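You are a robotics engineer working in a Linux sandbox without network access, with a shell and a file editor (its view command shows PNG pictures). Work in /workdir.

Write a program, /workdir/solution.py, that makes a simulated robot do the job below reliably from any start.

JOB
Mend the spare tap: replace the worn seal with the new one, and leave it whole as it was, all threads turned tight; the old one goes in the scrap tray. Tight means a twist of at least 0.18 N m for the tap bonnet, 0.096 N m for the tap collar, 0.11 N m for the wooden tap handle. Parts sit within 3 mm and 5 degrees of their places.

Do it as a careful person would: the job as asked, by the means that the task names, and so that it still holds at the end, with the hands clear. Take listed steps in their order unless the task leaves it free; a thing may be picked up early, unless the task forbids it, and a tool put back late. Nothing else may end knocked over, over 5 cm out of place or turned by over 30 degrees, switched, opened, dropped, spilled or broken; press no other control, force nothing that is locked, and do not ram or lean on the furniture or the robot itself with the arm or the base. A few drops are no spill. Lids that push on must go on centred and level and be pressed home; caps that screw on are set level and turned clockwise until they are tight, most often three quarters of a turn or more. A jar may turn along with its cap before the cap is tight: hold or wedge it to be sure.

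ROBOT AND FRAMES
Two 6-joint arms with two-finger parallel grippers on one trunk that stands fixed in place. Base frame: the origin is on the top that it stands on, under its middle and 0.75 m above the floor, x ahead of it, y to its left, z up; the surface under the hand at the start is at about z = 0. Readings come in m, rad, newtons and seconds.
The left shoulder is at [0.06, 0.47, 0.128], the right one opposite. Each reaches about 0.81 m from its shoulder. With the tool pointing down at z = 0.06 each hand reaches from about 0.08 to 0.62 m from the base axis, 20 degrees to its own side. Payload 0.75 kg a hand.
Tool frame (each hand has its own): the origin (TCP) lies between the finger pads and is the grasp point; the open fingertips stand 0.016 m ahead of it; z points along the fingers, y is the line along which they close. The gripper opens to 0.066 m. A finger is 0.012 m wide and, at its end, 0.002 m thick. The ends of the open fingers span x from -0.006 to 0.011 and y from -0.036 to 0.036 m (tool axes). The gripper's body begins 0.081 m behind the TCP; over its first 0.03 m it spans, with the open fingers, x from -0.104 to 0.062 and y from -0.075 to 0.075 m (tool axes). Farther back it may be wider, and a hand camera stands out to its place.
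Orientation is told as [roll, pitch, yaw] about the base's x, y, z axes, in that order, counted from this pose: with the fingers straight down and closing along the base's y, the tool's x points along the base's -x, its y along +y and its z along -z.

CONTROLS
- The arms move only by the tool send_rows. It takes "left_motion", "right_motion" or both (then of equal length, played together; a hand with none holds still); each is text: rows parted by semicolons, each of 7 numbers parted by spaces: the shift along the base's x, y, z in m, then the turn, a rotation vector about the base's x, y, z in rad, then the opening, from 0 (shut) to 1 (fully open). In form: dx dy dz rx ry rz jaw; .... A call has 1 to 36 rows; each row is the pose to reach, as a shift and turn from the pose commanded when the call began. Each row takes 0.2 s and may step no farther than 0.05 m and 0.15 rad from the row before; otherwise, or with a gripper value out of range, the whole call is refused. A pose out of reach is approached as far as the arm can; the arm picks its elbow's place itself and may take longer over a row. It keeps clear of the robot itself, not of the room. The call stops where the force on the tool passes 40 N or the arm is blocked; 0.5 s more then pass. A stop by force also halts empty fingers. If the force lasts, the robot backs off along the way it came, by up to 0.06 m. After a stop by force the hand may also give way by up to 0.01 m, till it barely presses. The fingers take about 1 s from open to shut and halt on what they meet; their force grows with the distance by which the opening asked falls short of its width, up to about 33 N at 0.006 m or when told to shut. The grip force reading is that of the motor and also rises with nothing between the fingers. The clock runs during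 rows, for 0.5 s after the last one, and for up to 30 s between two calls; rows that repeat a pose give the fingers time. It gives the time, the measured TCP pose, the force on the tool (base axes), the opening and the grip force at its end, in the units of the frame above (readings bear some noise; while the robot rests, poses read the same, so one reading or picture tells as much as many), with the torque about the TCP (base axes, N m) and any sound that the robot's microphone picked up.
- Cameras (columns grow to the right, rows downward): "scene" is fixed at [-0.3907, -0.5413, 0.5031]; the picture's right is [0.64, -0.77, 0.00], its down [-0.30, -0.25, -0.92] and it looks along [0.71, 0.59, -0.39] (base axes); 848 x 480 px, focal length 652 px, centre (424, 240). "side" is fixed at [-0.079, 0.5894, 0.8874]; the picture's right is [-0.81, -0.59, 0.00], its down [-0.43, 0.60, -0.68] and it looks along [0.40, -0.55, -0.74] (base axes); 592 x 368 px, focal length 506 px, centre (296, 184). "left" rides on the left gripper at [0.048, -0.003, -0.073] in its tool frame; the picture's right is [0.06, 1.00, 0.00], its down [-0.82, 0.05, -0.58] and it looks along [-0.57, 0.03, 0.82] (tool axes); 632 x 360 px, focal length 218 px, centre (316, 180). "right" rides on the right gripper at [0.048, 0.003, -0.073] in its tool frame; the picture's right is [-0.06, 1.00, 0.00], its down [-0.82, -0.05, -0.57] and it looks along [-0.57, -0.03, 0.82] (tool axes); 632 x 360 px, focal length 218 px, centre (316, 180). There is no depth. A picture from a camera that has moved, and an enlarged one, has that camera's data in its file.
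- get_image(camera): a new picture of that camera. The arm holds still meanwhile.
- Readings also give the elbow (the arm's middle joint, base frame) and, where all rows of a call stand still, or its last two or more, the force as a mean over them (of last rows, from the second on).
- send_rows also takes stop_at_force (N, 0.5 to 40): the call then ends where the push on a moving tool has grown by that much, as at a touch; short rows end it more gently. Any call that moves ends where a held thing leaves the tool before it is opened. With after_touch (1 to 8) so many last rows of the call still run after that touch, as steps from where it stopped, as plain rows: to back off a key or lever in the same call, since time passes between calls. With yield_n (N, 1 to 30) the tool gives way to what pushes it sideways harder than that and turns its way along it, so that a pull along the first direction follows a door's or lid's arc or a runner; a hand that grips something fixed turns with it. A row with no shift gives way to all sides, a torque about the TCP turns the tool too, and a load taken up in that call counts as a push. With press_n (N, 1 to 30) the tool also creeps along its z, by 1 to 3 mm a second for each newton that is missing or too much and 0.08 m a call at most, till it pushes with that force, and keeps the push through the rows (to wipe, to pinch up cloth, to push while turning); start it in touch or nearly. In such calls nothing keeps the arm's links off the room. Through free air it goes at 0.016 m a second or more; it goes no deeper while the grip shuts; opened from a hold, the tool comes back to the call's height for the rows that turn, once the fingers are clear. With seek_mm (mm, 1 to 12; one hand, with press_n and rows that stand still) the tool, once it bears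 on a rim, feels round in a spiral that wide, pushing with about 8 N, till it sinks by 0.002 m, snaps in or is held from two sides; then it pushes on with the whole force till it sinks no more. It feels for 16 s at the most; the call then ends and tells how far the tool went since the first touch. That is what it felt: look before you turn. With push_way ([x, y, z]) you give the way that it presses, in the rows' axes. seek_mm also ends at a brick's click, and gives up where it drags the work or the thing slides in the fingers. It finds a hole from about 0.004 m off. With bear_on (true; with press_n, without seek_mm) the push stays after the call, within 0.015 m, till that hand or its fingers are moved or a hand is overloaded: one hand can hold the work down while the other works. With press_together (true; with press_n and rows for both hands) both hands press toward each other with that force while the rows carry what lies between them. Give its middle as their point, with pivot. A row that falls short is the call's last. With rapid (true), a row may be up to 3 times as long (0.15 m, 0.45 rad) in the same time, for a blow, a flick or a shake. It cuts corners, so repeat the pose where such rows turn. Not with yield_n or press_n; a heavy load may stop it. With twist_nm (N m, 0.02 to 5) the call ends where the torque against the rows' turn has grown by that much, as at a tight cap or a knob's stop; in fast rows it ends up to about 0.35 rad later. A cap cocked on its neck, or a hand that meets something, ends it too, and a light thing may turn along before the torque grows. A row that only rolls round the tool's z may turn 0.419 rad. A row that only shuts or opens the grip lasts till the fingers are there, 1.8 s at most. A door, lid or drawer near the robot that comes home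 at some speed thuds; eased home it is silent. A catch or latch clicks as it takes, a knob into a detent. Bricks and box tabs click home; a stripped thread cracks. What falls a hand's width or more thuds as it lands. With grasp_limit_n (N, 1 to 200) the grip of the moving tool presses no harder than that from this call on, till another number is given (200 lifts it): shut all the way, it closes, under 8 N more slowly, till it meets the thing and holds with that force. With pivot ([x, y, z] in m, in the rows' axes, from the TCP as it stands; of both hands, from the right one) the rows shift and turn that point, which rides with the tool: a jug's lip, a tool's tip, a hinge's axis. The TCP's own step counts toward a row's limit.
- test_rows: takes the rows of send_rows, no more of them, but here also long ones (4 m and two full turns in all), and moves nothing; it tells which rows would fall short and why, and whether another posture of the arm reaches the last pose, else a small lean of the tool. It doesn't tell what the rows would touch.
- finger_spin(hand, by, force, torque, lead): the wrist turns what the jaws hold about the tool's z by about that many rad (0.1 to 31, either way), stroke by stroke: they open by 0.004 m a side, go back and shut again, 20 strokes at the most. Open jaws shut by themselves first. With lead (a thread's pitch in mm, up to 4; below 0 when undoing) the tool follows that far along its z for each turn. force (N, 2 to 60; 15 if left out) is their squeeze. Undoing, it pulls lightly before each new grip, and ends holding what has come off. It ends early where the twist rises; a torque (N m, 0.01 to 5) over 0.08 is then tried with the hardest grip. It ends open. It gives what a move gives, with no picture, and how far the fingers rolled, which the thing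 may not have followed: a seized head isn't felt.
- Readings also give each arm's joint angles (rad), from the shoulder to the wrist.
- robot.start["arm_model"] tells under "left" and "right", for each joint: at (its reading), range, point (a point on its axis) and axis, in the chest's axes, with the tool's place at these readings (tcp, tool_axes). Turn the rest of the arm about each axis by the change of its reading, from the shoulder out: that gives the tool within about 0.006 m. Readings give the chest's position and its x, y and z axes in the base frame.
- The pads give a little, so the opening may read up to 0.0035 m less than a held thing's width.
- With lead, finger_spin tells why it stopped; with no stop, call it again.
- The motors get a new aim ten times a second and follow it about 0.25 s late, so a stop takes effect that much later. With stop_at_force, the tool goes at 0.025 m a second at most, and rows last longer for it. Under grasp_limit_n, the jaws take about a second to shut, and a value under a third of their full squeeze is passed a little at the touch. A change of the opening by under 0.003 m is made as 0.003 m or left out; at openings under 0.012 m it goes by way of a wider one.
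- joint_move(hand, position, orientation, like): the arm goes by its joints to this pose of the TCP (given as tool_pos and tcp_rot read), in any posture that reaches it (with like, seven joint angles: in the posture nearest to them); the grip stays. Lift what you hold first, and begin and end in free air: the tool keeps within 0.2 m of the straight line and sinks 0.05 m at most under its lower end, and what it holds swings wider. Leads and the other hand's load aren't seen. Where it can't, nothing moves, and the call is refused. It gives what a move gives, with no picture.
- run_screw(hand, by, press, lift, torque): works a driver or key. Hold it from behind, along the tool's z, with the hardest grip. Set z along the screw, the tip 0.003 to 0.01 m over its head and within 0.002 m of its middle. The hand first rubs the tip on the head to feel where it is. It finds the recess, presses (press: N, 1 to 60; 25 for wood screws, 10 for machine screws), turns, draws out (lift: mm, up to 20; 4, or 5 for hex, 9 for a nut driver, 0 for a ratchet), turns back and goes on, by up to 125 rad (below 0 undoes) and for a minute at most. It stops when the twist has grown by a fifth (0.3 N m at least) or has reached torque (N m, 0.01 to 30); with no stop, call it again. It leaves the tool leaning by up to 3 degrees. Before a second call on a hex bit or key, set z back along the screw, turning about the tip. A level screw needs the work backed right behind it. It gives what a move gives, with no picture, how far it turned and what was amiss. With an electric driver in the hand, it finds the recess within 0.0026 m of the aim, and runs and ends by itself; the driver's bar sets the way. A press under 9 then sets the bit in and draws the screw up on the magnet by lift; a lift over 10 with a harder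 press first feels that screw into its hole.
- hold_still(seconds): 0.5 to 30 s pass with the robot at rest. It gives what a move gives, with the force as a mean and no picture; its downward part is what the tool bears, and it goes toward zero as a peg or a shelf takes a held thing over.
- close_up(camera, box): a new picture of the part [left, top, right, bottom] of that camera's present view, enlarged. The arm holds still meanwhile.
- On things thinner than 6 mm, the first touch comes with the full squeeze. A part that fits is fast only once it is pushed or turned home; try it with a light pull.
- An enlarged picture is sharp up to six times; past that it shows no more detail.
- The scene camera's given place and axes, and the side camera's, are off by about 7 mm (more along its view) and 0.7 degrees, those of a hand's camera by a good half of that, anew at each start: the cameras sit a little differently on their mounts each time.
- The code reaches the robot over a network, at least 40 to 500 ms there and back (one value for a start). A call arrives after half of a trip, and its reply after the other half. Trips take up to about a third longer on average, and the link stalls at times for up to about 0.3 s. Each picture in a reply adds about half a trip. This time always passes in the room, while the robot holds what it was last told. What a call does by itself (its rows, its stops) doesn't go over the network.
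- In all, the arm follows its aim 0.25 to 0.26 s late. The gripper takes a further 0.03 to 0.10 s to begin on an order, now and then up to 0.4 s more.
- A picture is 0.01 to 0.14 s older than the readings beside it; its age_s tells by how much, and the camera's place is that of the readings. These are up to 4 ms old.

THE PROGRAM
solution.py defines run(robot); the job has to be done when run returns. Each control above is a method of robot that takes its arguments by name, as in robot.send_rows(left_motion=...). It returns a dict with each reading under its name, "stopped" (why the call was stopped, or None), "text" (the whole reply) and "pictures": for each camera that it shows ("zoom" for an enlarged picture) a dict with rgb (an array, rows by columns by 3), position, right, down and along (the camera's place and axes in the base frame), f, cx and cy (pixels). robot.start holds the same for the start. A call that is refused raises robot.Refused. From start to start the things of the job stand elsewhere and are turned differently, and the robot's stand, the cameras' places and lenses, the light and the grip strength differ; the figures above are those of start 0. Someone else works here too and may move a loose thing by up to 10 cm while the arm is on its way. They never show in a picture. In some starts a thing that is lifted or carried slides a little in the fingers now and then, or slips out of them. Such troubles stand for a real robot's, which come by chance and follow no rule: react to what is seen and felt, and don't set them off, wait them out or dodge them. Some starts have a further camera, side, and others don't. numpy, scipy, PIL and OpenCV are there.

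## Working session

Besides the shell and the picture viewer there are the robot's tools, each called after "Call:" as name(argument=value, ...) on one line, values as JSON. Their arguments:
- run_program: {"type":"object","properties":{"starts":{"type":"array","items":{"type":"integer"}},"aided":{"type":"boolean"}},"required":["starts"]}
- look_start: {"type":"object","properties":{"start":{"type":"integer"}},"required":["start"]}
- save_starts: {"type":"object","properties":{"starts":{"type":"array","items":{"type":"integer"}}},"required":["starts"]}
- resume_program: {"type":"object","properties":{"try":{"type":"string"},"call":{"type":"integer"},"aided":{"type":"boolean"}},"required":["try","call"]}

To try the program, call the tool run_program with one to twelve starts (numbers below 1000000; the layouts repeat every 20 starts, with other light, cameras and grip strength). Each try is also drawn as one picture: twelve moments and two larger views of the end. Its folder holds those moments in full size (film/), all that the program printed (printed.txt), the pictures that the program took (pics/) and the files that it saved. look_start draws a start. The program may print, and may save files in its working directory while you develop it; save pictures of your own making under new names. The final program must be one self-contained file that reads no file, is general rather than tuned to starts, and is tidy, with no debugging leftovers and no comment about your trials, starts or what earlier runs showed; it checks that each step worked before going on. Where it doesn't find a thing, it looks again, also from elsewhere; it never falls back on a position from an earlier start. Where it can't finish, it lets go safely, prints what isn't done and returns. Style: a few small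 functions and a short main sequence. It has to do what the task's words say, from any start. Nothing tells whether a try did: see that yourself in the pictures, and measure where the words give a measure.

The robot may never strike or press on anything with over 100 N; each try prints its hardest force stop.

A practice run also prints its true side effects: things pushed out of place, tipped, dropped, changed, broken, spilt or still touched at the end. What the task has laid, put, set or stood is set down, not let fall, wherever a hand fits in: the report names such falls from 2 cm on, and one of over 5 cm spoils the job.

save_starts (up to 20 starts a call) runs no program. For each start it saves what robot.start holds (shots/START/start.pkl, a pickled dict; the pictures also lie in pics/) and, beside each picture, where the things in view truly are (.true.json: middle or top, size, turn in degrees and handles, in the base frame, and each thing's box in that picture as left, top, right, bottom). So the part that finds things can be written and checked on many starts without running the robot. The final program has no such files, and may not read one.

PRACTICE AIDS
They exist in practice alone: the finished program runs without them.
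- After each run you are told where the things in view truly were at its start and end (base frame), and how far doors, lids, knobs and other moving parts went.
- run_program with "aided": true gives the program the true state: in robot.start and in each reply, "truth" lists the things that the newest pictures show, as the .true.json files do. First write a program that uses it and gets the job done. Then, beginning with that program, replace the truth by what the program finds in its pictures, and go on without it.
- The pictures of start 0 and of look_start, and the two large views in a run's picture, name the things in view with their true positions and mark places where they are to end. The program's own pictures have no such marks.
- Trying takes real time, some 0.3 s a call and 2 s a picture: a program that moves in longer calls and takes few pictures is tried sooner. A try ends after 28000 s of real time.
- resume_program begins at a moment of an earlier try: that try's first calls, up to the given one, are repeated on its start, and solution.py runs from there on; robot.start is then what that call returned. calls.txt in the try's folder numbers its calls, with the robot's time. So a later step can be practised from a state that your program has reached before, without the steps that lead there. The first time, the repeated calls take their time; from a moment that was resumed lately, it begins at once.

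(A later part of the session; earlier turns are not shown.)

```bash
cd /workdir; grep -v ' fit v.* stance' runs/041_start273/log.txt | grep -v 'sweep' | cut -c1-170 | awk 'NR<400' | grep -v 'slide<\|overlook' | head -150
```

```text
== mount_handle call 1343 t 1788.0
!! handle: resumed #1343
 . grip<let_go<let_go #1344 p [ 260.4 -413.5  221.1] t [ 1.3 -0.1] gap 63.5 F [ 1.6 -0.2  0.5] T 0.01 q6 -0.00 
 . follow<travel<home #1345 p [ 278.1 -468.9  317.8] t [0.1 0.1] gap 63.5 F [-1.7 -0.6 -3. ] T -0.02 q6 0.02 
    fit v002 find_tap [170.6 -89.5   1.1] d [ 0.5 -1.4  1.7] s 0.59 tool [ 74.2 -80.9 331.4] 
    fit v004 find_tap [170.8 -88.3   0.3] d [ 0.6 -0.2  0.9] s 0.27 tool [ 73.8 -81.1 332.9] 
    fit v006 find_tap [170.4 -91.4 145. ] d [-0.2 -1.9 -4.3] s -0.02 tool [ -7.7 -18.3 230.9] 
   stock 4 [ 0.1706 -0.0895 -0.0007] facing -56 stand [173, -86, 76] -58.0/0 handle [340, -409, 13] -33.0/86
 . follow<travel<home #1385 p [  94.2 -224.5  319. ] t [ 0.4 -1.1] gap 63.5 F [ 0.2 -2.6 -2.9] T -0.05 q6 0.04 
 . follow<travel<home #1386 p [ 297.4 -466.7  320.7] t [-0.5  0.1] gap 63.5 F [-2.  -0.2 -2.1] T 0.01 q6 0.03 
 . follow<travel<home #1387 p [ 286.6 -469.2  321.8] t [0.3 0.2] gap 63.5 F [ 2.4 -0.6  2.4] T 0.01 q6 0.03 
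    fit v008 standing [ 304.5 -439.9   -4.5] d [-11.5 -11.9 -16.5] s 0.20 tool [  1.3 -19.8 318.9] 
 . grip<inspect<approach #1393 p [ 250.  -402.6  309.9] t [12.9 -7.1] gap 63.5 F [-0.6 -0.9 -1.4] T 0.02 q6 0.34 
 . follow<travel<inspect #1394 p [ 233.6 -435.   203.4] t [24.6 26.6] gap 63.5 F [ 0.3 -0.4  1.6] T -0.1 q6 -1.39 
 . follow<travel<inspect #1395 p [ 237.6 -439.2  158. ] t [25.8 26.3] gap 63.5 F [ 0.4 -1.2  1.6] T 0.08 q6 -1.53 
 . follow<travel<inspect #1396 p [ 295.2 -387.6   69.9] t [27.2 26.1] gap 63.5 F [0.4 0.  1.3] T 0.08 q6 -1.70 
    fit v059 inspect [ 299.4 -445.8    5.4] d [-2.1 -2.8 -0.2] s 0.83 tool [ 71.1 -42.6  23.7] 
 . inspect<approach<pick #1399 p [ 326.  -413.7   50.5] t [26.3 25.6] gap 63.5 F [-2.2  0.9  0.6] T 0.0 q6 -1.90 
    fit v061 inspect [ 301.3 -443.7    5.4] d [ 1.9  2.1 -0. ] s 0.72 tool [58.1 -4.4 10. ] 
 . settle<approach<pick #1401 p [ 330.6 -413.2   54.1] t [26.6 25.6] gap 63.5 F [ 0.4  0.  -2.3] T 0.06 q6 -1.89 
 . grip<clasp<pick #1410 p [ 350.6 -396.8   26.7] t [26.7 25.6] gap 38.5 F [-1.7  0.5  0.6] T 0.02 q6 -2.14 
 . settle<centre<clasp #1411 p [ 351.3 -396.1   25.8] t [26.8 25.7] gap 38.5 F [-1.5 -0.3  0.9] T 0.04 q6 -2.15 
 . settle<centre<clasp #1412 p [ 351.5 -396.5   24.6] t [26.8 25.2] gap 38.5 F [ 0.2 -0.3 -0.6] T 0.04 q6 -2.15 
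 . settle<centre<clasp #1413 p [ 351.4 -396.4   24.6] t [26.7 25.2] gap 38.5 F [ 1.1 -0.7 -1.4] T 0.02 q6 -2.15 
    fit v062 centre [ 302.8 -443.1    4. ] d [ 1.5  0.6 -1.4] s 0.65 tool [ 64.6   0.8 -27.1] 
 . settle<centre<clasp #1415 p [ 350.9 -395.8   22.8] t [26.5 25.3] gap 38.5 F [-1.8  1.1  1. ] T -0.05 q6 -2.15 
 . settle<centre<clasp #1416 p [ 352.5 -394.9   23.2] t [26.8 25.1] gap 38.5 F [ 0.3 -1.3 -1.3] T 0.09 q6 -2.16 
    fit v063 centre [ 302.7 -443.4    4.4] d [-0.1 -0.3  0.4] s 0.62 tool [ 65.1  -0.1 -29.7] 
 . grip<clasp<pick #1418 p [ 353.8 -395.1   23.9] t [27.  25.2] gap 28.1 F [-0.5  0.5 -0.7] T 0.04 q6 -2.17 
 . relax<clasp<pick #1419 p [ 354.  -395.6   24.1] t [27.  25.1] gap 28.1 F [ 0.5  0.2 -0.5] T -0.06 q6 -2.17 
   picked stand [173, -86, 76] -58.0/0 handle [340, -410, 23] -28.0/86
 . follow<rise<cheapest #1423 p [ 299.  -447.6  122.8] t [26.3 25.6] gap 28.1 F [ 1.2  0.2 -2.9] T -0.08 q6 -1.60 
 . follow<rise<cheapest #1424 p [ 299.2 -453.   204.1] t [26.7 25.1] gap 28.1 F [ 0.7  0.5 -2.6] T -0.06 q6 -1.37 
 . follow<travel<set_down #1426 p [ 503.1 -495.9  205.4] t [29.9  9.1] gap 28.1 F [-3.2  0.2 -1.6] T 0.06 q6 -0.64 
 . follow<travel<set_down #1427 p [ 508.6 -491.4  173.4] t [30.2 10.5] gap 28.1 F [0.6 0.2 0.7] T 0.04 q6 -0.70 
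 . follow<travel<set_down #1428 p [ 563.2 -472.    61.9] t [29.5 11.4] gap 28.1 F [-3.4 -0.1 -0.4] T 0.03 q6 -0.83 
    fit v064 in_hand [ 514.5 -492.8   12.3] d [ 7.9 -1.7 -8. ] s 0.54 tool [71.3 -3.1 11.9] [49.7 15.8]
    fit v065 in_hand [ 509.4 -495.3   24.2] d [ 8.  -2.1 -5.5] s 0.55 tool [69.4 -3.5 -1.1] [52.5 17.4]
    fit v066 in_hand [ 506.3 -496.9   31.5] d [ 8.7 -2.3 -8.3] s 0.53 tool [68.3 -3.9 -9.1] [53.3 18.2]
    fit v067 in_hand [ 494.3 -496.8   54. ] d [-1.  -1.1  3.5] s 0.72 tool [ 65.4   0.6 -34. ] [53.9 19.3]
    fit v068 in_hand [ 502.5 -493.5   56.6] d [ 8.1  2.6 -4.7] s 0.46 tool [ 56.5   0.9 -31.3] [53.8 18.6]
    fit v069 in_hand [ 497.7 -502.3   77.5] d [ 2.6 -6.4  5.3] s 0.34 tool [ 51.2  -5.5 -53. ] [48.7 23. ]
    fit v070 in_hand [ 506.9 -505.8   74. ] d [  9.5 -10.6  -8.9] s 0.45 tool [ 47. -12. -46.] [47.4 20.3]
 . settle<set_down<park #1430 p [ 569.  -469.3   45.6] t [31.4 11.5] gap 28.1 F [ 1.  -0.7  0.8] T 0.05 q6 -0.95 
 . settle<set_down<park #1431 p [ 569.1 -469.1   40.2] t [31.5 11.6] gap 28.1 F [ 1.3 -0.4  0.5] T 0.06 q6 -0.97 
 . settle<set_down<park #1432 p [ 568.6 -468.9   38.7] t [31.9 11.3] gap 28.1 F [ 2.1 -0.6  0.2] T 0.05 q6 -0.99 
 . touch_down<set_down<park #1433 p [ 570.9 -467.8   23.8] t [32.7 11.5] gap 28.1 F [ 3.4 -0.7  1.5] T -0.07 q6 -1.12 stopped in row 14 (right hand): the force on the too
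 . touch_down<set_down<park #1434 p [ 571.4 -466.7   23.9] t [32.9 11.3] gap 28.1 F [1.8 0.5 2.9] T -0.08 q6 -1.13 stopped in row 7 (right hand): the force on the tool ch
 . grip<set_down<park #1435 p [ 572.2 -465.5   24.9] t [33.1 11.6] gap 43.0 F [ 2.  -0.5 -0.6] T 0.05 q6 -1.15 
 . grip<set_down<park #1436 p [ 570.9 -465.1   23.9] t [32.7 11.8] gap 64.1 F [-1.7  0.4 -1. ] T -0.05 q6 -1.14 
    fit v071 set_down [ 508.4 -488.    12.5] d [ 5.2  3.3 -2. ] s 0.55 tool [ 59.6   0.7 -31.1] 
 . follow<rise<cheapest #1438 p [ 506.7 -492.   115.4] t [32.7 11.2] gap 64.1 F [ 4.2 -0.3 -1.1] T -0.04 q6 -0.95 
 . follow<rise<cheapest #1439 p [ 500.7 -491.   198.3] t [31.9 11.5] gap 64.1 F [ 1.   0.2 -2.4] T -0.01 q6 -0.72 
 . grip<inspect<approach #1443 p [ 500.9 -491.   200.2] t [31.9 11.4] gap 64.1 F [ 0.7 -0.5 -2.3] T -0.06 q6 -0.72 
 . follow<travel<inspect #1444 p [ 562.7 -521.8  214.7] t [11.9  3.5] gap 64.1 F [-5.   1.1 -1.6] T 0.02 q6 -0.45 
 . follow<travel<inspect #1445 p [ 565.1 -515.7  201.4] t [11.2  3.4] gap 64.1 F [ 0.7 -0.6  0.7] T -0.02 q6 -0.45 
 . follow<travel<inspect #1446 p [ 585.  -509.4   77.2] t [10.9  3.8] gap 64.1 F [-0.2  0.1  1. ] T -0.02 q6 -0.47 
    fit v072 inspect [ 506.5 -485.2    5.5] d [-2.   2.8 -7. ] s 0.74 tool [78.5 49.6 56.7] 
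 . inspect<approach<pick #1449 p [ 571.1 -458.1   42.3] t [9.5 4.1] gap 64.1 F [ 5.1  0.5 -0.2] T 0.0 q6 -0.37 
    fit v074 inspect [ 503.2 -489.5   11.5] d [-3.2 -4.4  6. ] s 0.77 tool [78.4 -6.3 16.7] 
 . settle<approach<pick #1451 p [ 567.6 -465.8   54.7] t [10.2  3.7] gap 64.1 F [ 4.6 -0.6 -1.6] T -0.01 q6 -0.37 
 . settle<approach<pick #1452 p [ 568.9 -466.3   62. ] t [11.   3.7] gap 64.1 F [ 5.1  0.6 -1.3] T 0.01 q6 -0.38 
 . settle<approach<pick #1453 p [ 568.5 -466.7   62. ] t [10.9  3.7] gap 64.1 F [ 3.3  0.5 -0.2] T 0.0 q6 -0.38 
 . grip<clasp<pick #1461 p [ 575.7 -463.1   23.6] t [10.7  3.6] gap 39.1 F [ 0.3 -0.2  0.5] T -0.02 q6 -0.38 
 . settle<centre<clasp #1462 p [ 576.  -462.8   23.7] t [10.7  4. ] gap 39.1 F [1.7 0.1 0.4] T 0.02 q6 -0.39 
 . settle<centre<clasp #1463 p [ 575.1 -463.    20.6] t [10.9  4. ] gap 39.1 F [ 2.5  0.6 -0.1] T -0.01 q6 -0.39 
 . settle<centre<clasp #1464 p [ 575.1 -463.3   21.7] t [10.8  3.9] gap 39.1 F [-3.4 -0.2 -1.2] T 0.01 q6 -0.38 
    fit v075 centre [ 502.9 -489.8   12.5] d [-0.3 -0.3  1. ] s 0.80 tool [76.8 -0.5 -5.8] 
 . grip<clasp<pick #1466 p [ 575.1 -464.4   22. ] t [10.6  3.7] gap 28.1 F [-3.7 -1.   0.3] T 0.0 q6 -0.38 
 . relax<clasp<pick #1467 p [ 575.2 -464.4   22.1] t [10.7  3.7] gap 28.1 F [ 0.   0.  -0.4] T -0.03 q6 -0.38 
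   picked stand [173, -86, 76] -58.0/0 handle [552, -470, 25] -56.0/86
 . follow<rise<cheapest #1475 p [ 560.4 -469.1  153.6] t [11.   3.7] gap 28.1 F [ 1.2 -0.4 -2.4] T 0.0 q6 -0.35 
 . follow<rise<cheapest #1476 p [ 555.1 -474.1  204.1] t [10.7  3.9] gap 28.1 F [ 1.7 -0.7 -2.3] T -0.04 q6 -0.36 
 . follow<travel<set_down #1478 p [ 554.6 -495.1  212. ] t [12.  -2.2] gap 28.1 F [7.1 0.2 1.3] T 0.01 q6 0.03 
 . follow<travel<set_down #1479 p [ 550.4 -498.1  183.7] t [11.3 -0.9] gap 28.1 F [6.4 0.  0.6] T -0.02 q6 0.03 
 . follow<travel<set_down #1480 p [ 572.7 -499.    76. ] t [12.7 -0.5] gap 28.1 F [-0.1  0.4  1.7] T -0.02 q6 0.01 
    fit v076 in_hand [ 513.9 -500.5   36.5] d [ 4.8 -4.6  4. ] s 0.54 tool [65.8 -4.4 25.5] [51.6 -2.8]
    fit v077 in_hand [ 500.8 -500.1   41.5] d [-2.4 -4.4 -0.9] s 0.69 tool [77.4 -4.5 17.7] [54.7  0.6]
    fit v078 in_hand [ 503.5 -499.5   49. ] d [ 4.5 -3.9 -4.3] s 0.71 tool [73.2 -3.8 11. ] [56.5 -0.5]
    fit v079 in_hand [ 495.9 -495.4   60.9] d [-0.5  0.  -3.6] s 0.78 tool [78.1 -0.  -2.3] [57.1 -2.8]
    fit v080 in_hand [ 500.7 -495.2   69.3] d [ 5.1  0.2 -6.7] s 0.72 tool [71.6  0.4 -9.5] [57.  -3.2]
    fit v081 in_hand [ 504.4 -494.7   74.1] d [  7.9   0.8 -13.5] s 0.50 tool [ 67.    1.1 -13.3] [56.3 -4.3]
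    fit v082 in_hand [ 507.6 -500.1   97.1] d [ 8.6 -4.5 -1.8] s 0.32 tool [ 58.5  -4.1 -35. ] [52. -0.]
 . settle<set_down<park #1482 p [ 576.2 -499.4   43.2] t [ 9.9 -0.5] gap 28.1 F [-4.4  0.3 -1. ] T -0.04 q6 0.02 
 . settle<set_down<park #1483 p [ 578.4 -499.2   38.2] t [ 9.3 -0.5] gap 28.1 F [-4.4  0.5 -0.5] T 0.01 q6 0.02 
 . touch_down<set_down<park #1484 p [ 581.1 -498.7   21.9] t [ 9.8 -0.5] gap 28.1 F [-0.9 -0.3  1.4] T 0.0 q6 0.02 stopped in row 14 (right hand): the force on the tool c
 . touch_down<set_down<park #1485 p [ 582.4 -498.9   21.8] t [10.2 -0.4] gap 28.1 F [-1.7 -0.3  0.3] T 0.02 q6 0.02 stopped in row 7 (right hand): the force on the tool c
 . grip<set_down<park #1486 p [ 581.5 -499.6   22. ] t [10.  -0.7] gap 43.0 F [-0.6 -0.5  0.2] T -0.01 q6 0.02 
 . grip<set_down<park #1487 p [ 581.5 -499.5   22. ] t [ 9.9 -0.6] gap 64.1 F [ 0.8 -0.1  0.2] T 0.02 q6 0.02 
    fit v083 set_down [ 504.9 -494.3   12. ] d [-0.2  0.1 -2.5] s 0.78 tool [77.2  1.  -3.6] 
 . follow<rise<cheapest #1489 p [ 559.8 -498.3  128.7] t [ 8.5 -0.5] gap 64.1 F [ 1.3 -0.1 -1.5] T -0.02 q6 0.03 
 . follow<rise<cheapest #1490 p [ 566.1 -498.9  206.9] t [10.  -0.7] gap 64.1 F [-0.6 -0.3 -1.1] T 0.0 q6 0.03 
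 . grip<inspect<approach #1492 p [ 566.2 -499.   207.5] t [10.1 -0.7] gap 64.1 F [-1.7 -0.2 -2.2] T 0.02 q6 0.03 
 . follow<travel<inspect #1493 p [ 579.7 -544.2  217.7] t [1.3 0.1] gap 64.1 F [-8.3  0.4 -3.4] T -0.01 q6 -0.04 
 . follow<travel<inspect #1494 p [ 578.7 -544.4   75.8] t [-0.1  0.1] gap 64.1 F [3.7 0.2 1.1] T -0.03 q6 -0.07 
    fit v084 inspect [ 507.7 -491.8    5.8] d [ 2.8  2.4 -6.2] s 0.76 tool [73.3 48.7 70.4] 
 . inspect<approach<pick #1497 p [ 587.8 -494.3   61.4] t [ 0.5 -0.1] gap 64.1 F [0.3 0.3 1.7] T 0.01 q6 0.02 
    fit v086 inspect [ 505.  -493.9   10.9] d [-2.7 -2.   5.1] s 0.78 tool [83.  -3.1 50.2] 
 . settle<approach<pick #1499 p [ 585.  -498.    59.2] t [-0.1 -0.3] gap 64.1 F [3.  0.1 0.1] T 0.03 q6 0.04 
 . settle<approach<pick #1500 p [ 583.5 -500.1   59.1] t [-0.6  0. ] gap 64.1 F [-0.1  0.8 -0.1] T 0.02 q6 0.03 
 . grip<clasp<pick #1508 p [ 583.6 -498.2   22.7] t [-0.  0.] gap 39.1 F [ 0.3 -0.7  1.4] T 0.01 q6 0.03 
 . settle<centre<clasp #1509 p [ 583.3 -499.    21.9] t [-0.1 -0.1] gap 39.1 F [0.6 0.3 0.5] T -0.03 q6 0.03 
    fit v087 centre [ 504.8 -494.3   11.9] d [-0.3 -0.4  1. ] s 0.78 tool [78.3  0.2 10.1] 
 . grip<clasp<pick #1511 p [ 582.9 -498.7   20.5] t [-0.  -0.1] gap 28.3 F [ 3.  -0.6  4.2] T -0.03 q6 0.03 
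 . relax<clasp<pick #1512 p [ 582.2 -498.7   20.7] t [-0.2 -0.1] gap 28.3 F [-3.9  0.9 -0.6] T 0.0 q6 0.03 
   picked stand [173, -86, 76] -58.0/0 handle [557, -493, 25] -79.0/85
 . follow<rise<cheapest #1518 p [ 587.6 -499.4  215.4] t [0.9 0. ] gap 28.3 F [-8.   0.2 -3.1] T -0.02 q6 0.04 
 . follow<travel<set_down #1521 p [ 312.5 -485.   208.2] t [ 0.9 -0.1] gap 28.3 F [ 2.9 -1.   1. ] T -0.03 q6 0.02 
 . follow<travel<set_down #1522 p [ 308.8 -484.9  206.1] t [ 0.1 -0.1] gap 28.3 F [ 3.  -0.5  1.3] T -0.01 q6 0.02 
 . follow<travel<set_down #1523 p [ 404.4 -494.1  208. ] t [56.1 11.6] gap 28.3 F [0.5 0.7 1.2] T 0.02 q6 -2.67 
 . follow<travel<set_down #1524 p [ 405.4 -509.2  121.2] t [56.7  8.2] gap 28.3 F [ 1.4 -0.2  1. ] T 0.07 q6 -3.00 
 . follow<travel<set_down #1525 p [ 484.7 -496.9  113.1] t [56.7  7.9] gap 28.3 F [-1.8 -0.4  1.4] T 0.03 q6 -3.00 
    fit v088 in_hand [ 532.7 -497.9   46.3] d [ 7.2 -6.5 -0.5] s 0.59 tool [65.9 -7.2 48. ] [-22.2   1. ]
    fit v089 in_hand [ 518.9 -497.6   43.4] d [ 3.7 -4.8  2. ] s 0.61 tool [69.  -5.  34.4] [-9.9  0.7]
    fit v090 in_hand [ 510.9 -497.8   41.9] d [ 6.6 -3.4  4.3] s 0.60 tool [70.6 -4.  26.4] [-5.2  1. ]
    fit v091 in_hand [ 497.1 -496.7   43.4] d [ 4.1 -0.7  7.9] s 0.65 tool [69.3 -1.  12.8] [5.9 0.1]
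    fit v092 in_hand [ 490.5 -497.7   36.3] d [ 9.1 -0.1  1.1] s 0.67 tool [76.5 -1.   6.3] [8.5 2.9]
    fit v093 in_hand [ 481.4 -497.1   41.9] d [11.6  2.1  5.3] s 0.61 tool [71.   0.8 -2.6] [13.8  1.3]
    fit v094 in_hand [ 460.1 -495.    46. ] d [1.4 5.8 6.4] s 0.63 tool [ 67.2   5.8 -23.6] [27.  -0.7]
 . settle<set_down<park #1527 p [ 554.  -493.    58.8] t [23.3  1.5] gap 28.3 F [-3.8  0.3 -1.5] T 0.02 q6 -0.27 
 . settle<set_down<park #1528 p [ 570.8 -486.8   49.5] t [11.2  0.8] gap 28.3 F [-4.2  0.3 -0.4] T -0.03 q6 -0.18 
 . settle<set_down<park #1529 p [ 573.7 -482.2   45.8] t [8.6 1. ] gap 28.3 F [-4.9  0.5 -1. ] T 0.02 q6 -0.17 
 . touch_down<set_down<park #1530 p [ 577.5 -481.9   25.2] t [9.2 0.9] gap 28.1 F [0.5 0.5 2.3] T 0.05 q6 -0.17 
 . touch_down<set_down<park #1531 p [ 574.5 -481.7   20.8] t [8.6 1. ] gap 28.1 F [-4.6 -0.5  0. ] T 0.02 q6 -0.17 stopped in row 6 (right hand): the force on the tool ch
 . touch_down<set_down<park #1532 p [ 576.5 -481.9   20.8] t [9.  0.9] gap 28.1 F [4.4 0.1 2.3] T 0.02 q6 -0.17 stopped in row 6 (right hand): the force on the tool chang
 . grip<set_down<park #1533 p [ 574.3 -481.6   20.6] t [8.5 1. ] gap 43.0 F [-2.1  1.   0.6] T 0.02 q6 -0.17 
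 . grip<set_down<park #1534 p [ 574.3 -481.6   20.7] t [8.5 1. ] gap 64.1 F [ 1.7 -0.3  0.4] T 0.0 q6 -0.17 
    fit v095 set_down [ 500.5 -494.7   12.1] d [-2.1 -0.3 -2.4] s 0.78 tool [75.3 -1.6 -2.5] 
 . follow<rise<cheapest #1536 p [ 559.5 -481.3  128. ] t [7.2 1.1] gap 64.1 F [ 0.2  0.2 -1.8] T -0.03 q6 -0.16 
 . follow<rise<cheapest #1537 p [ 559.2 -485.   204.1] t [8.1 0.9] gap 64.1 F [ 0.5  0.  -1.5] T 0.01 q6 -0.16 
 . grip<inspect<approach #1539 p [ 559.5 -485.3  205.4] t [8.1 0.9] gap 64.1 F [ 1.   0.3 -2.5] T -0.01 q6 -0.16 
 . follow<travel<inspect #1540 p [ 584.9 -525.6  214.9] t [1.7 0.1] gap 64.1 F [-6.5  1.5 -2.6] T 0.0 q6 -0.24 
 . follow<travel<inspect #1541 p [ 584.  -525.4   80. ] t [-0.1  0.1] gap 64.1 F [ 4.1 -0.8  0.8] T -0.02 q6 -0.27 
    fit v096 inspect [ 500.5 -494.    10.2] d [ 0.   0.7 -1.9] s 0.79 tool [75.9 45.6 70. ] 
 . inspect<approach<pick #1544 p [ 576.7 -479.1   52.1] t [-1.1 -0.1] gap 64.1 F [ 7.9 -1.2 -0.7] T 0.0 q6 -0.18 
    fit v098 inspect [ 500.1 -494.8   12. ] d [-0.5 -0.7  1.8] s 0.79 tool [77.4 -0.7 42.4] 
 . settle<approach<pick #1546 p [ 577.2 -481.5   58.1] t [-0.1 -0.2] gap 64.1 F [ 6.5 -0.2 -0.2] T 0.04 q6 -0.18 
 . settle<approach<pick #1547 p [ 576.9 -482.1   59.6] t [-0.1 -0.2] gap 64.1 F [-0.3 -0.6 -0.5] T 0.0 q6 -0.17 
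 . grip<clasp<pick #1556 p [ 577.9 -481.1   22.8] t [0.  0.1] gap 39.1 F [-1.8  0.6 -0.2] T 0.02 q6 -0.18 
    fit v099 centre [ 500.3 -494.7   12.3] d [0.2 0.  0.4] s 0.79 tool [78.9  0.5 10.8] 
 . grip<clasp<pick #1558 p [ 577.8 -480.2   22.8] t [0.1 0.3] gap 28.3 F [-4.5  0.   0.5] T 0.04 q6 -0.18 
 . relax<clasp<pick #1559 p [ 577.5 -480.3   22.9] t [-0.   0.3] gap 28.3 F [-3.4 -0.3 -0.7] T 0.02 q6 -0.18 
   picked stand [173, -86, 76] -58.0/0 handle [550, -482, 24] -66.0/86
 . follow<rise<travel #1568 p [ 579.9 -482.8  202.1] t [-0.3  0.1] gap 28.3 F [-6.1 -0.9 -3.6] T 0.01 q6 -0.17 
 . follow<travel<lower_on #1569 p [ 310.5 -476.6  214.3] t [ 0.4 -0.8] gap 28.3 F [2.5 0.6 0.1] T -0.02 q6 0.03 
 . follow<travel<lower_on #1570 p [ 136.8 -236.2  213.1] t [-0.1 -0.3] gap 28.3 F [-0.6 -2.9 -2.5] T -0.01 q6 -0.01 
 . follow<travel<lower_on #1571 p [ 162.5 -123.5  210. ] t [-0.   0.4] gap 28.3 F [-0.2 -3.1 -2.1] T 0.0 q6 0.01 
 . roll<lower_on<mount #1572 p [ 162.1 -122.4  209.7] t [-1.2 -3.7] gap 28.3 F [-1.2 -3.3 -1.2] T 0.02 q6 -2.49 
 . settle<lower_on<mount #1573 p [ 152.3 -108.5  205. ] t [ 0.  -0.8] gap 28.3 F [1.8 1.1 1.1] T 0.0 q6 -2.46 
 . settle<lower_on<mount #1574 p [ 150.6 -105.8  201.7] t [ 0.2 -0.1] gap 28.3 F [1.1 2.7 1.7] T 0.01 q6 -2.45 
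```

```bash
cd /workdir; grep -v ' fit v.* stance' runs/041_start273/log.txt | grep -v 'sweep' | cut -c1-160 | grep -v 'slide<\|overlook' | sed -n '151,290p' | grep -v 'centre<clasp\|relax<\|turn_in'
```

```text
    fit v100 lower_on [ 156.9 -106.5   -0.7] d [-13.7 -17.    0. ] s 0.13 tool [  3.5   3.7 202.8] 
!! handle: not seen where it should be #1575
 . comes_away<let_go<let_go #1576 p [ 150.3 -106.4  211.3] t [ 0.2 -0.4] gap 28.3 F [-0.3 -1.6 -1.8] T 0.01 q6 -2.45 
 . roll<rise<cheapest #1577 p [ 150.3 -104.7  212.5] t [0.8 3.5] gap 28.3 F [1.6 4.4 1.2] T -0.03 q6 -0.01 
 . follow<travel<set_down #1580 p [ 118.3 -226.5  212. ] t [0.3 1.3] gap 28.3 F [0.6 3.4 0.6] T -0.02 q6 0.03 
 . follow<travel<set_down #1581 p [ 296.7 -482.9  203.4] t [-0.3 -0. ] gap 28.3 F [-2.8  0.5 -1.8] T 0.03 q6 0.03 
 . follow<travel<set_down #1582 p [ 410.5 -496.4  207.7] t [56.2 11.1] gap 28.3 F [0.4 0.6 0.6] T 0.01 q6 -2.69 
 . follow<travel<set_down #1583 p [ 404.4 -507.5  123. ] t [56.6  8.6] gap 28.3 F [ 1.6 -0.7  0.4] T 0.01 q6 -3.00 
 . follow<travel<set_down #1584 p [ 485.3 -498.7  114.1] t [56.7  8. ] gap 28.3 F [-2.7  0.1  0.3] T 0.04 q6 -3.00 
    fit v101 in_hand [ 534.  -499.2   44.7] d [ 5.8 -5.8 -2.8] s 0.60 tool [68.3 -6.4 48. ] [-20.6   1.1]
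    fit v102 in_hand [ 524.8 -498.8   41.7] d [ 7.  -3.9 -0.2] s 0.61 tool [71.4 -4.8 39. ] [-14.    0.5]
    fit v103 in_hand [ 512.2 -498.8   40.8] d [ 5.4 -2.3  3. ] s 0.61 tool [72.4 -3.  26.5] [-3.8  0.6]
    fit v104 in_hand [ 502.1 -499.2   38.5] d [ 6.9 -1.1  3. ] s 0.66 tool [74.8 -2.  16.5] [0.7 2.7]
    fit v105 in_hand [ 494.9 -497.3   36.4] d [11.4  2.5  1.5] s 0.71 tool [76.9  0.9  9.6] [4.5 0.1]
    fit v106 in_hand [ 479.8 -497.5   43.2] d [8.  3.9 7.2] s 0.58 tool [70.2  2.8 -5.4] [18.   0.2]
    fit v107 in_hand [ 460.8 -496.4   43.8] d [0.4 6.7 4.8] s 0.67 tool [ 69.8   6.6 -24.1] [27.4 -0.6]
 . settle<set_down<park #1586 p [ 485.6 -495.3   94.3] t [56.6  8.2] gap 28.3 F [-2.   0.   1.4] T -0.05 q6 -3.05 
 . settle<set_down<park #1587 p [ 485.8 -495.1   91.2] t [56.5  8.4] gap 28.3 F [-2.3  0.1  0.8] T 0.0 q6 -3.06 
 . settle<set_down<park #1588 p [ 485.5 -495.5   91.2] t [56.5  8.4] gap 28.3 F [ 0.2  0.5 -0.4] T -0.03 q6 -3.06 
 . touch_down<set_down<park #1589 p [ 485.5 -495.5   91.1] t [56.5  8.6] gap 28.3 F [ 0.   0.1 -1.1] T -0.03 q6 -3.06  right hand out of reach, approached as fa
!! handle: something lies where it was to go #1589
 . follow<rise<cheapest #1590 p [ 469.  -499.1   87.4] t [56.6  8.6] gap 28.3 F [ 1.7  0.  -4.6] T -0.05 q6 -3.06  right hand out of reach, approached as far as
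 . follow<rise<cheapest #1591 p [ 373.7 -511.9  208.1] t [56.5  8.8] gap 28.3 F [ 2.6 -0.9 -1.6] T -0.03 q6 -2.67 
 . follow<travel<set_down #1595 p [ 399.  -527.9  203.6] t [54.  18.8] gap 28.3 F [-0.8  1.5  0.2] T -0.06 q6 -2.58 
 . follow<travel<set_down #1596 p [ 402.4 -529.5  116.4] t [53.7 19.6] gap 28.3 F [-2.   2.   1.1] T -0.02 q6 -2.96 
 . follow<travel<set_down #1597 p [ 482.6 -499.8  113.2] t [53.7 19.6] gap 28.3 F [-1.2  0.   1.5] T 0.05 q6 -2.92 
    fit v108 in_hand [ 532.9 -488.1   47.7] d [ 5.7 -3.8 -3. ] s 0.61 tool [68.  -4.2 46.9] [-21.9  -5.1]
    fit v109 in_hand [ 518.1 -492.5   44.3] d [ 0.1 -4.8 -0.1] s 0.64 tool [70.4 -3.3 31.2] [-9.6 -1.5]
    fit v110 in_hand [ 514.5 -493.1   42.8] d [ 6.6 -1.6  3.3] s 0.68 tool [71.6 -2.6 27.6] [-8.  -1.6]
    fit v111 in_hand [ 501.9 -495.1   42.8] d [4.6 0.2 6.4] s 0.71 tool [70.8 -0.3 15.1] [ 1.5 -0. ]
    fit v112 in_hand [ 498.  -496.    43.4] d [11.7  3.3  8.5] s 0.72 tool [69.9  0.2 11.2] [4.8 0.9]
    fit v113 in_hand [ 488.8 -498.1   42.7] d [13.5  5.3  7.4] s 0.67 tool [70.   1.4  1.8] [10.4  1.9]
    fit v114 in_hand [ 462.1 -512.2   48.6] d [-2.4 -4.9 11.2] s 0.46 tool [ 62.3  -2.9 -27.7] [30.7  9.4]
 . settle<set_down<park #1599 p [ 545.1 -486.3   63.8] t [23.   6.9] gap 28.3 F [-3.8  0.  -1.1] T -0.01 q6 -0.63 
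 . settle<set_down<park #1600 p [ 560.  -476.7   42.4] t [10.1  2.7] gap 28.3 F [-5.2  0.8 -0.8] T -0.03 q6 -0.39 
 . settle<set_down<park #1601 p [ 562.9 -473.2   47. ] t [8.5 2.9] gap 28.3 F [-4.9  0.9 -0.3] T 0.0 q6 -0.38 
 . settle<set_down<park #1602 p [ 564.8 -470.    51. ] t [8.5 2.8] gap 28.3 F [-3.9 -0.2 -1.3] T 0.0 q6 -0.37 
 . touch_down<set_down<park #1603 p [ 568.  -469.8   32.7] t [9.4 2.8] gap 28.3 F [ 0.7 -0.4  1.6] T -0.01 q6 -0.37 
 . touch_down<set_down<park #1604 p [ 568.8 -469.3   23.1] t [9.6 2.8] gap 28.3 F [-0.3 -0.4  3.2] T 0.01 q6 -0.37 stopped in row 8 (right hand): the force on t
 . touch_down<set_down<park #1605 p [ 572.  -469.5   23.1] t [10.6  2.8] gap 28.3 F [0.2 0.6 3.4] T 0.01 q6 -0.37 stopped in row 7 (right hand): the force on th
 . grip<set_down<park #1606 p [ 572.1 -469.5   23.2] t [10.6  2.8] gap 43.2 F [1.2 0.3 0.4] T 0.05 q6 -0.37 
 . grip<set_down<park #1607 p [ 572.2 -469.5   23.1] t [10.6  2.8] gap 64.3 F [0.7 0.2 0.8] T 0.0 q6 -0.37 
    fit v115 set_down [ 503.  -492.6    8.7] d [-5.9  0.2 -5.8] s 0.63 tool [74.3  1.3  0.4] 
 . grip<let_go<let_go #1609 p [ 572.1 -469.5   23.1] t [10.7  2.8] gap 64.3 F [ 0.4 -0.2  0.5] T -0.06 q6 -0.37 
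 . follow<rise<travel #1610 p [ 549.3 -474.4  128.6] t [9.5 2.8] gap 64.3 F [ 0.9  0.2 -2.5] T -0.03 q6 -0.36 
 . follow<rise<travel #1611 p [ 555.2 -477.   205.4] t [10.6  2.7] gap 64.3 F [ 0.2 -0.6 -0.9] T 0.02 q6 -0.35 
 . follow<travel<home #1612 p [ 283.1 -469.7  338.9] t [ 2.5 -1.5] gap 64.3 F [ 2.1 -1.   2.5] T 0.04 q6 0.05 
 . follow<travel<home #1613 p [ 278.4 -469.8  320.9] t [-0.7 -0.3] gap 64.3 F [ 1.5 -0.3  1.8] T 0.03 q6 0.03 
    fit v117 find_tap [170.3 -86.8  -0.9] d [-0.3  2.7 -0.3] s 0.60 tool [ 95.6  21.  332.9] 
    fit v119 find_tap [169.3 -88.6   0.9] d [-1.3  0.9  1.5] s 0.24 tool [ 95.8  21.1 330.2] 
    fit v121 find_tap [172.  -84.6 141.4] d [ 1.7  2.2 -5.9] s -0.08 tool [ -1.3   2.3 230.3] 
   stock 4 [ 0.1703 -0.0868 -0.0007] facing -58 stand [173, -86, 76] -58.0/0 handle [548, -476, 13] -56.0/86
 . follow<travel<home #1653 p [   8.4 -226.5  317.2] t [ 0.4 -1.5] gap 64.3 F [ 0.5 -2.6 -2.7] T -0.04 q6 0.06 
 . follow<travel<home #1654 p [ 211.3 -281.3  318.6] t [-0.7 -0.5] gap 64.3 F [-0.9 -1.  -2.2] T -0.02 q6 0.02 
 . follow<travel<home #1655 p [ 303.8 -463.6  322.5] t [0.3 0. ] gap 64.3 F [-2.3  0.9 -2.1] T 0.02 q6 0.04 
 . follow<travel<home #1656 p [ 286.4 -470.1  322. ] t [0.5 0.1] gap 64.3 F [2.4 1.3 1.9] T 0.04 q6 0.03 
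    fit v123 standing [ 642.9 -438.7   18.9] d [58.9 31.3  6.9] s 0.20 tool [-63.9  36.  349.8] 
 . grip<inspect<approach #1662 p [ 402.3 -315.3  315.8] t [ 28.5 -25.7] gap 64.3 F [-0.6 -2.7 -0.7] T 0.06 q6 0.60 
 . follow<travel<inspect #1663 p [ 289.3 -366.1  204. ] t [-0.8 -0.1] gap 64.3 F [3.1 1.5 0.6] T 0.03 q6 0.03 
 . follow<travel<inspect #1664 p [ 301.1 -487.   203.1] t [-0.4  0.2] gap 64.3 F [-2.1  1.4 -1.3] T 0.0 q6 0.02 
 . follow<travel<inspect #1665 p [ 593.8 -510.7  204.6] t [-0.5  1. ] gap 64.3 F [-4.1  0.1 -1.7] T -0.03 q6 -0.39 
 . follow<travel<inspect #1666 p [ 584.3 -512.8   69.3] t [-1.2  0.2] gap 64.3 F [ 6.6 -0.8 -0.3] T -0.01 q6 -0.43 
 . follow<travel<inspect #1667 p [ 584.3 -511.8   70.4] t [-1.   0.2] gap 64.3 F [ 0.4  0.1 -2.3] T 0.01 q6 -0.43 
    fit v174 inspect [ 497.9 -497.9    8.6] d [-0.6 -1.8  1.9] s 0.79 tool [74.5 43.4 63.8] 
 . inspect<approach<pick #1670 p [ 573.3 -469.1   71.3] t [ 0.8 -0.3] gap 64.3 F [ 7.  -0.1  0.3] T 0.0 q6 -0.34 
    fit v176 inspect [ 498.2 -497.3    7.2] d [ 0.4  0.6 -1.4] s 0.80 tool [80.5  1.4 63.6] 
 . settle<approach<pick #1672 p [ 571.2 -470.1   65.2] t [ 0.8 -0.5] gap 64.3 F [ 5.5 -0.3  0.5] T -0.02 q6 -0.33 
 . settle<approach<pick #1673 p [ 571.7 -470.1   67.9] t [ 0.5 -0.2] gap 64.3 F [-5.4 -1.1  0.2] T 0.01 q6 -0.33 
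 . settle<approach<pick #1674 p [ 572.4 -470.3   68. ] t [0.7 0. ] gap 64.3 F [ 3.2 -0.5 -0.2] T 0.02 q6 -0.34 
 . settle<approach<pick #1675 p [ 571.2 -470.4   66.5] t [0.5 0. ] gap 64.3 F [ 2.6 -0.1  0.6] T 0.02 q6 -0.34 
 . grip<clasp<pick #1683 p [ 569.7 -469.4   25.7] t [-0.6  0.1] gap 39.2 F [-3.6 -0.8 -0.2] T -0.01 q6 -0.34 
    fit v177 centre [ 498.3 -497.     7.2] d [0.  0.3 0. ] s 0.79 tool [77.8  0.7 16.5] 
 . grip<clasp<pick #1688 p [ 571.2 -470.2   23.3] t [ 0.1 -0.2] gap 28.1 F [1.5 0.2 0.5] T 0.01 q6 -0.34 
   picked stand [173, -86, 76] -58.0/0 handle [548, -476, 26] -56.0/86
 . follow<rise<cheapest #1696 p [ 576.1 -470.2  216.6] t [ 1.3 -0.2] gap 28.1 F [-7.  -0.1 -3. ] T -0.01 q6 -0.32 
 . follow<travel<set_down #1698 p [ 311.8 -470.7  208. ] t [ 0.9 -1.1] gap 28.1 F [ 2.5  0.4 -0.6] T -0.01 q6 0.03 
 . follow<travel<set_down #1699 p [ 307.3 -488.8  205.1] t [ 0.1 -0. ] gap 28.1 F [ 3.3 -0.5  0.2] T 0.01 q6 0.02 
 . follow<travel<set_down #1700 p [ 331.2 -486.4  201.4] t [53.7 -3. ] gap 28.1 F [ 1.7 -0.7  1.2] T 0.03 q6 -0.23  right hand out of reach, approached as far a
 . follow<travel<set_down #1701 p [ 330.9 -486.5  200.3] t [53.7 -3. ] gap 28.1 F [1.3 0.3 0.3] T 0.03 q6 -0.24  right hand out of reach, approached as far as t
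 . follow<travel<set_down #1702 p [ 331.3 -486.1  201.1] t [54.  -3.1] gap 28.1 F [-0.6  0.2  0.9] T 0.04 q6 -0.26  right hand out of reach, approached as far a
    fit v178 in_hand [ 364.2 -491.8  129.1] d [ 8.5 -4.5  3.5] s 0.47 tool [56.3 -3.3 55.5] [-11.5  -0.2]
    fit v179 in_hand [ 342.3 -487.3  120.5] d [-1.9 -0.5 -2.3] s 0.63 tool [71.8  0.2 37.5] [2.9 0. ]
    fit v180 in_hand [ 329.1 -487.8  123. ] d [-3.2 -1.7  1.3] s 0.68 tool [73.8 -1.  24.2] [13.2  0.5]
    fit v181 in_hand [ 328.7 -487.8  122.9] d [ 8.2 -2.3  0.5] s 0.69 tool [74.  -1.  23.8] [13.1  0.6]
    fit v182 in_hand [ 316.5 -484.8  128.1] d [7.6 0.1 3.1] s 0.69 tool [73.2  1.3 10.5] [22.8 -1.9]
    fit v183 in_hand [ 305.1 -482.9  135. ] d [7.3 1.4 5.9] s 0.50 tool [70.5  2.5 -2.7] [31.7 -3.3]
    fit v184 in_hand [ 296.4 -481.2  133.5] d [ 9.   2.4 -1.4] s 0.53 tool [ 74.8   3.8 -10.4] [36.2 -3.1]
 . settle<set_down<park #1704 p [ 389.6 -464.2  106.2] t [56.3 -2.7] gap 28.1 F [-2.1  0.4  1.4] T -0.06 q6 -0.02 
 . settle<set_down<park #1705 p [ 410.5 -488.3   95.2] t [56.8 -3.8] gap 28.1 F [-2.   0.7  2. ] T -0.04 q6 0.04 
 . settle<set_down<park #1706 p [ 413.2 -494.7   89.9] t [56.8 -4.2] gap 28.1 F [-1.4  1.5  1.5] T -0.06 q6 0.04 
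 . settle<set_down<park #1707 p [ 413.3 -496.2   90.6] t [56.8 -4.1] gap 28.1 F [-1.2  0.   0.6] T -0.05 q6 0.04 
 . touch_down<set_down<park #1708 p [ 413.8 -496.1   77.9] t [56.9 -4.1] gap 28.1 F [ 0.2 -0.2 -1.8] T 0.01 q6 0.04 stopped in row 11 (right hand): the force on
 . touch_down<set_down<park #1709 p [ 413.9 -496.1   77.8] t [56.9 -4. ] gap 28.1 F [-0.4  0.1  0. ] T 0.0 q6 0.04 stopped in row 3 (right hand): the force on t
 . grip<set_down<park #1710 p [ 413.6 -496.1   75.4] t [56.8 -4. ] gap 43.0 F [-0.3  1.2 -2.6] T -0.05 q6 0.04 
 . grip<set_down<park #1711 p [ 413.9 -495.8   74.6] t [56.8 -3.9] gap 64.1 F [-0.1  0.1 -3.2] T -0.03 q6 0.04 
    fit v185 set_down [ 422.7 -494.4   -0.4] d [-7.1  2.8 -0.4] s 0.80 tool [73.2  1.  17.1] 
 . follow<rise<cheapest #1713 p [ 340.9 -490.5   86.3] t [56.9 -3.9] gap 64.1 F [ 2.2  0.6 -3.7] T -0.06 q6 0.03  right hand out of reach, approached as far as 
 . follow<rise<cheapest #1714 p [ 340.6 -490.3   86.3] t [56.9 -3.9] gap 64.1 F [ 1.4  1.2 -4.2] T -0.02 q6 0.03  right hand out of reach, approached as far as 
 . grip<inspect<approach #1716 p [ 340.4 -490.4   86.4] t [56.9 -3.9] gap 64.1 F [ 0.6  0.3 -3.6] T -0.03 q6 0.03 
 . follow<rise<travel #1717 p [ 340.  -490.5   86.5] t [56.9 -3.9] gap 64.1 F [ 0.6 -0.3 -4.1] T -0.03 q6 0.03  right hand out of reach, approached as far as th
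 . follow<rise<travel #1718 p [ 339.9 -490.5   86.5] t [56.9 -3.9] gap 64.1 F [ 0.4  0.7 -3.2] T -0.01 q6 0.03  right hand out of reach, approached as far as th
 . follow<travel<inspect #1719 p [ 303.6 -498.2  205.8] t [ 0.1 -2.9] gap 64.1 F [-2.9 -0.9 -1.6] T 0.02 q6 0.03 
 . follow<travel<inspect #1720 p [ 309.3 -481.8  205. ] t [-0.3 -0. ] gap 64.1 F [-2.5 -0.2 -1.7] T 0.01 q6 0.02 
 . follow<travel<inspect #1721 p [ 379.  -480.5  203.4] t [ 0.1 -0.3] gap 64.1 F [-2.9 -0.1 -1.6] T 0.02 q6 0.25 
 . follow<travel<inspect #1722 p [ 378.5 -479.6  130.3] t [ 0.6 -0. ] gap 64.1 F [0.5 0.  1.7] T 0.0 q6 0.26 
    fit v186 inspect [ 421.7 -494.4   -2.3] d [-1.   0.  -1.8] s 0.73 tool [-44.3  -3.4 133.1] 
 . inspect<approach<pick #1725 p [ 376.6 -481.8   68.1] t [-0.  0.] gap 64.1 F [0.6 1.  1.8] T 0.03 q6 0.24 
    fit v188 standing [ 421.6 -494.4   -2.2] d [-0.1 -0.   0.1] s 0.73 tool [-47.1  -0.7  70. ] 
 . settle<approach<pick #1727 p [ 376.4 -481.6   44.6] t [-0.1 -0. ] gap 64.1 F [0.9 0.2 1.6] T 0.01 q6 0.24 
 . settle<approach<pick #1728 p [ 377.1 -482.2   38.9] t [ 0.4 -0.1] gap 64.1 F [1.3 0.4 0.6] T 0.02 q6 0.24 
 . settle<approach<pick #1729 p [ 376.4 -482.    38.3] t [0.3 0.2] gap 64.1 F [3.4 0.3 0. ] T -0.04 q6 0.26 
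 . approach<pick<pick #1730 p [ 420.3 -495.8   36. ] t [-0.   0.2] gap 64.1 F [-3.1 -0.2 -0.1] T 0.0 q6 0.22 
 . grip<clasp<pick #1731 p [ 421.1 -496.3   36. ] t [-0.2  0.1] gap 39.1 F [-3.2  0.3  0.1] T 0.02 q6 0.22 
    fit v189 centre [ 420.9 -494.5   -1.8] d [-0.7 -0.1  0.4] s 0.72 tool [ 4.5 -0.6 40.1] 
 . grip<clasp<pick #1735 p [ 425.5 -494.8   38.2] t [ 0.6 -0. ] gap 20.7 F [ 2.1 -0.3  0.7] T -0.01 q6 0.21 
   picked stand [173, -86, 76] -58.0/0 handle [426, -490, 59] -21.0/1
 . follow<rise<travel #1743 p [ 424.4 -496.1  191.3] t [-1.6  0.1] gap 20.7 F [ 0.2  0.2 -1.6] T -0.01 q6 0.22 
 . follow<travel<lower_on #1744 p [ 314.  -489.   222.4] t [1.1 0.3] gap 20.7 F [2.9 0.1 0.3] T 0.02 q6 0.02 
 . follow<travel<lower_on #1745 p [ 134.7 -239.   209.5] t [-0.3 -0.5] gap 20.7 F [-0.2 -2.1 -0.8] T 0.01 q6 -0.01 
 . follow<travel<lower_on #1746 p [ 160.7 -119.   210.1] t [0.  0.1] gap 20.7 F [-0.4 -2.2 -3.1] T -0.02 q6 0.02 
 . roll<lower_on<mount #1747 p [ 160.8 -117.4  210.3] t [-1.1 -1. ] gap 20.7 F [-1.3 -3.2 -1.7] T -0.02 q6 -2.50 
 . settle<lower_on<mount #1748 p [ 152.  -105.9  204.3] t [-0.5  0. ] gap 20.7 F [-0.3 -1.2 -1.5] T 0.0 q6 -2.47 
 . settle<lower_on<mount #1749 p [ 150.9 -103.6  203.3] t [0.4 0.4] gap 20.7 F [-0.4  0.5  1.3] T 0.01 q6 -2.46 
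    fit v190 lower_on [170.2 -87.9  -0.7] d [-0.1 -1.1  0. ] s 0.72 tool [ 22.2   0.1 204. ] 
    fit v191 lower_on [170.3 -87.9  -0.7] d [ 0.1 -0.   0. ] s 0.70 tool [ 22.3   0.1 203.9] 
    fit v192 in_hand [ 154.4 -100.   162.7] d [-0.1 -0.5 -0.7] s 0.72 tool [ 4.  -0.5 40.4] [-0.5 -1.4]
 . settle<lower_on<mount #1753 p [163.1 -94.3 197.7] t [0.2 0.1] gap 20.7 F [-1.  -2.7 -1.8] T 0.0 q6 -2.48 
 . settle<lower_on<mount #1754 p [165.4 -91.9 199.3] t [0.2 0.1] gap 20.7 F [-0.4 -3.6 -2.4] T 0.02 q6 -2.48 
 . settle<lower_on<mount #1755 p [167.9 -91.4 198.4] t [-0.   0.4] gap 20.7 F [0.7 1.5 0.6] T -0.02 q6 -2.49 
 . settle<lower_on<mount #1756 p [167.3 -91.7 196.4] t [-0.1  0.3] gap 20.7 F [0.1 2.5 1. ] T 0.02 q6 -2.49 
 . settle<lower_on<mount #1757 p [167.4 -91.2 194. ] t [-0.1  0.5] gap 20.7 F [1.9 2.7 0.5] T 0.02 q6 -2.50 
 . settle<lower_on<mount #1758 p [167.4 -91.6 194.9] t [0.1 0.4] gap 20.7 F [-0.4  1.  -0.4] T -0.03 q6 -2.49 
 . settle<lower_on<mount #1759 p [167.5 -91.3 195. ] t [0.1 0.6] gap 20.7 F [ 0.9  1.5 -1. ] T 0.01 q6 -2.49 
```

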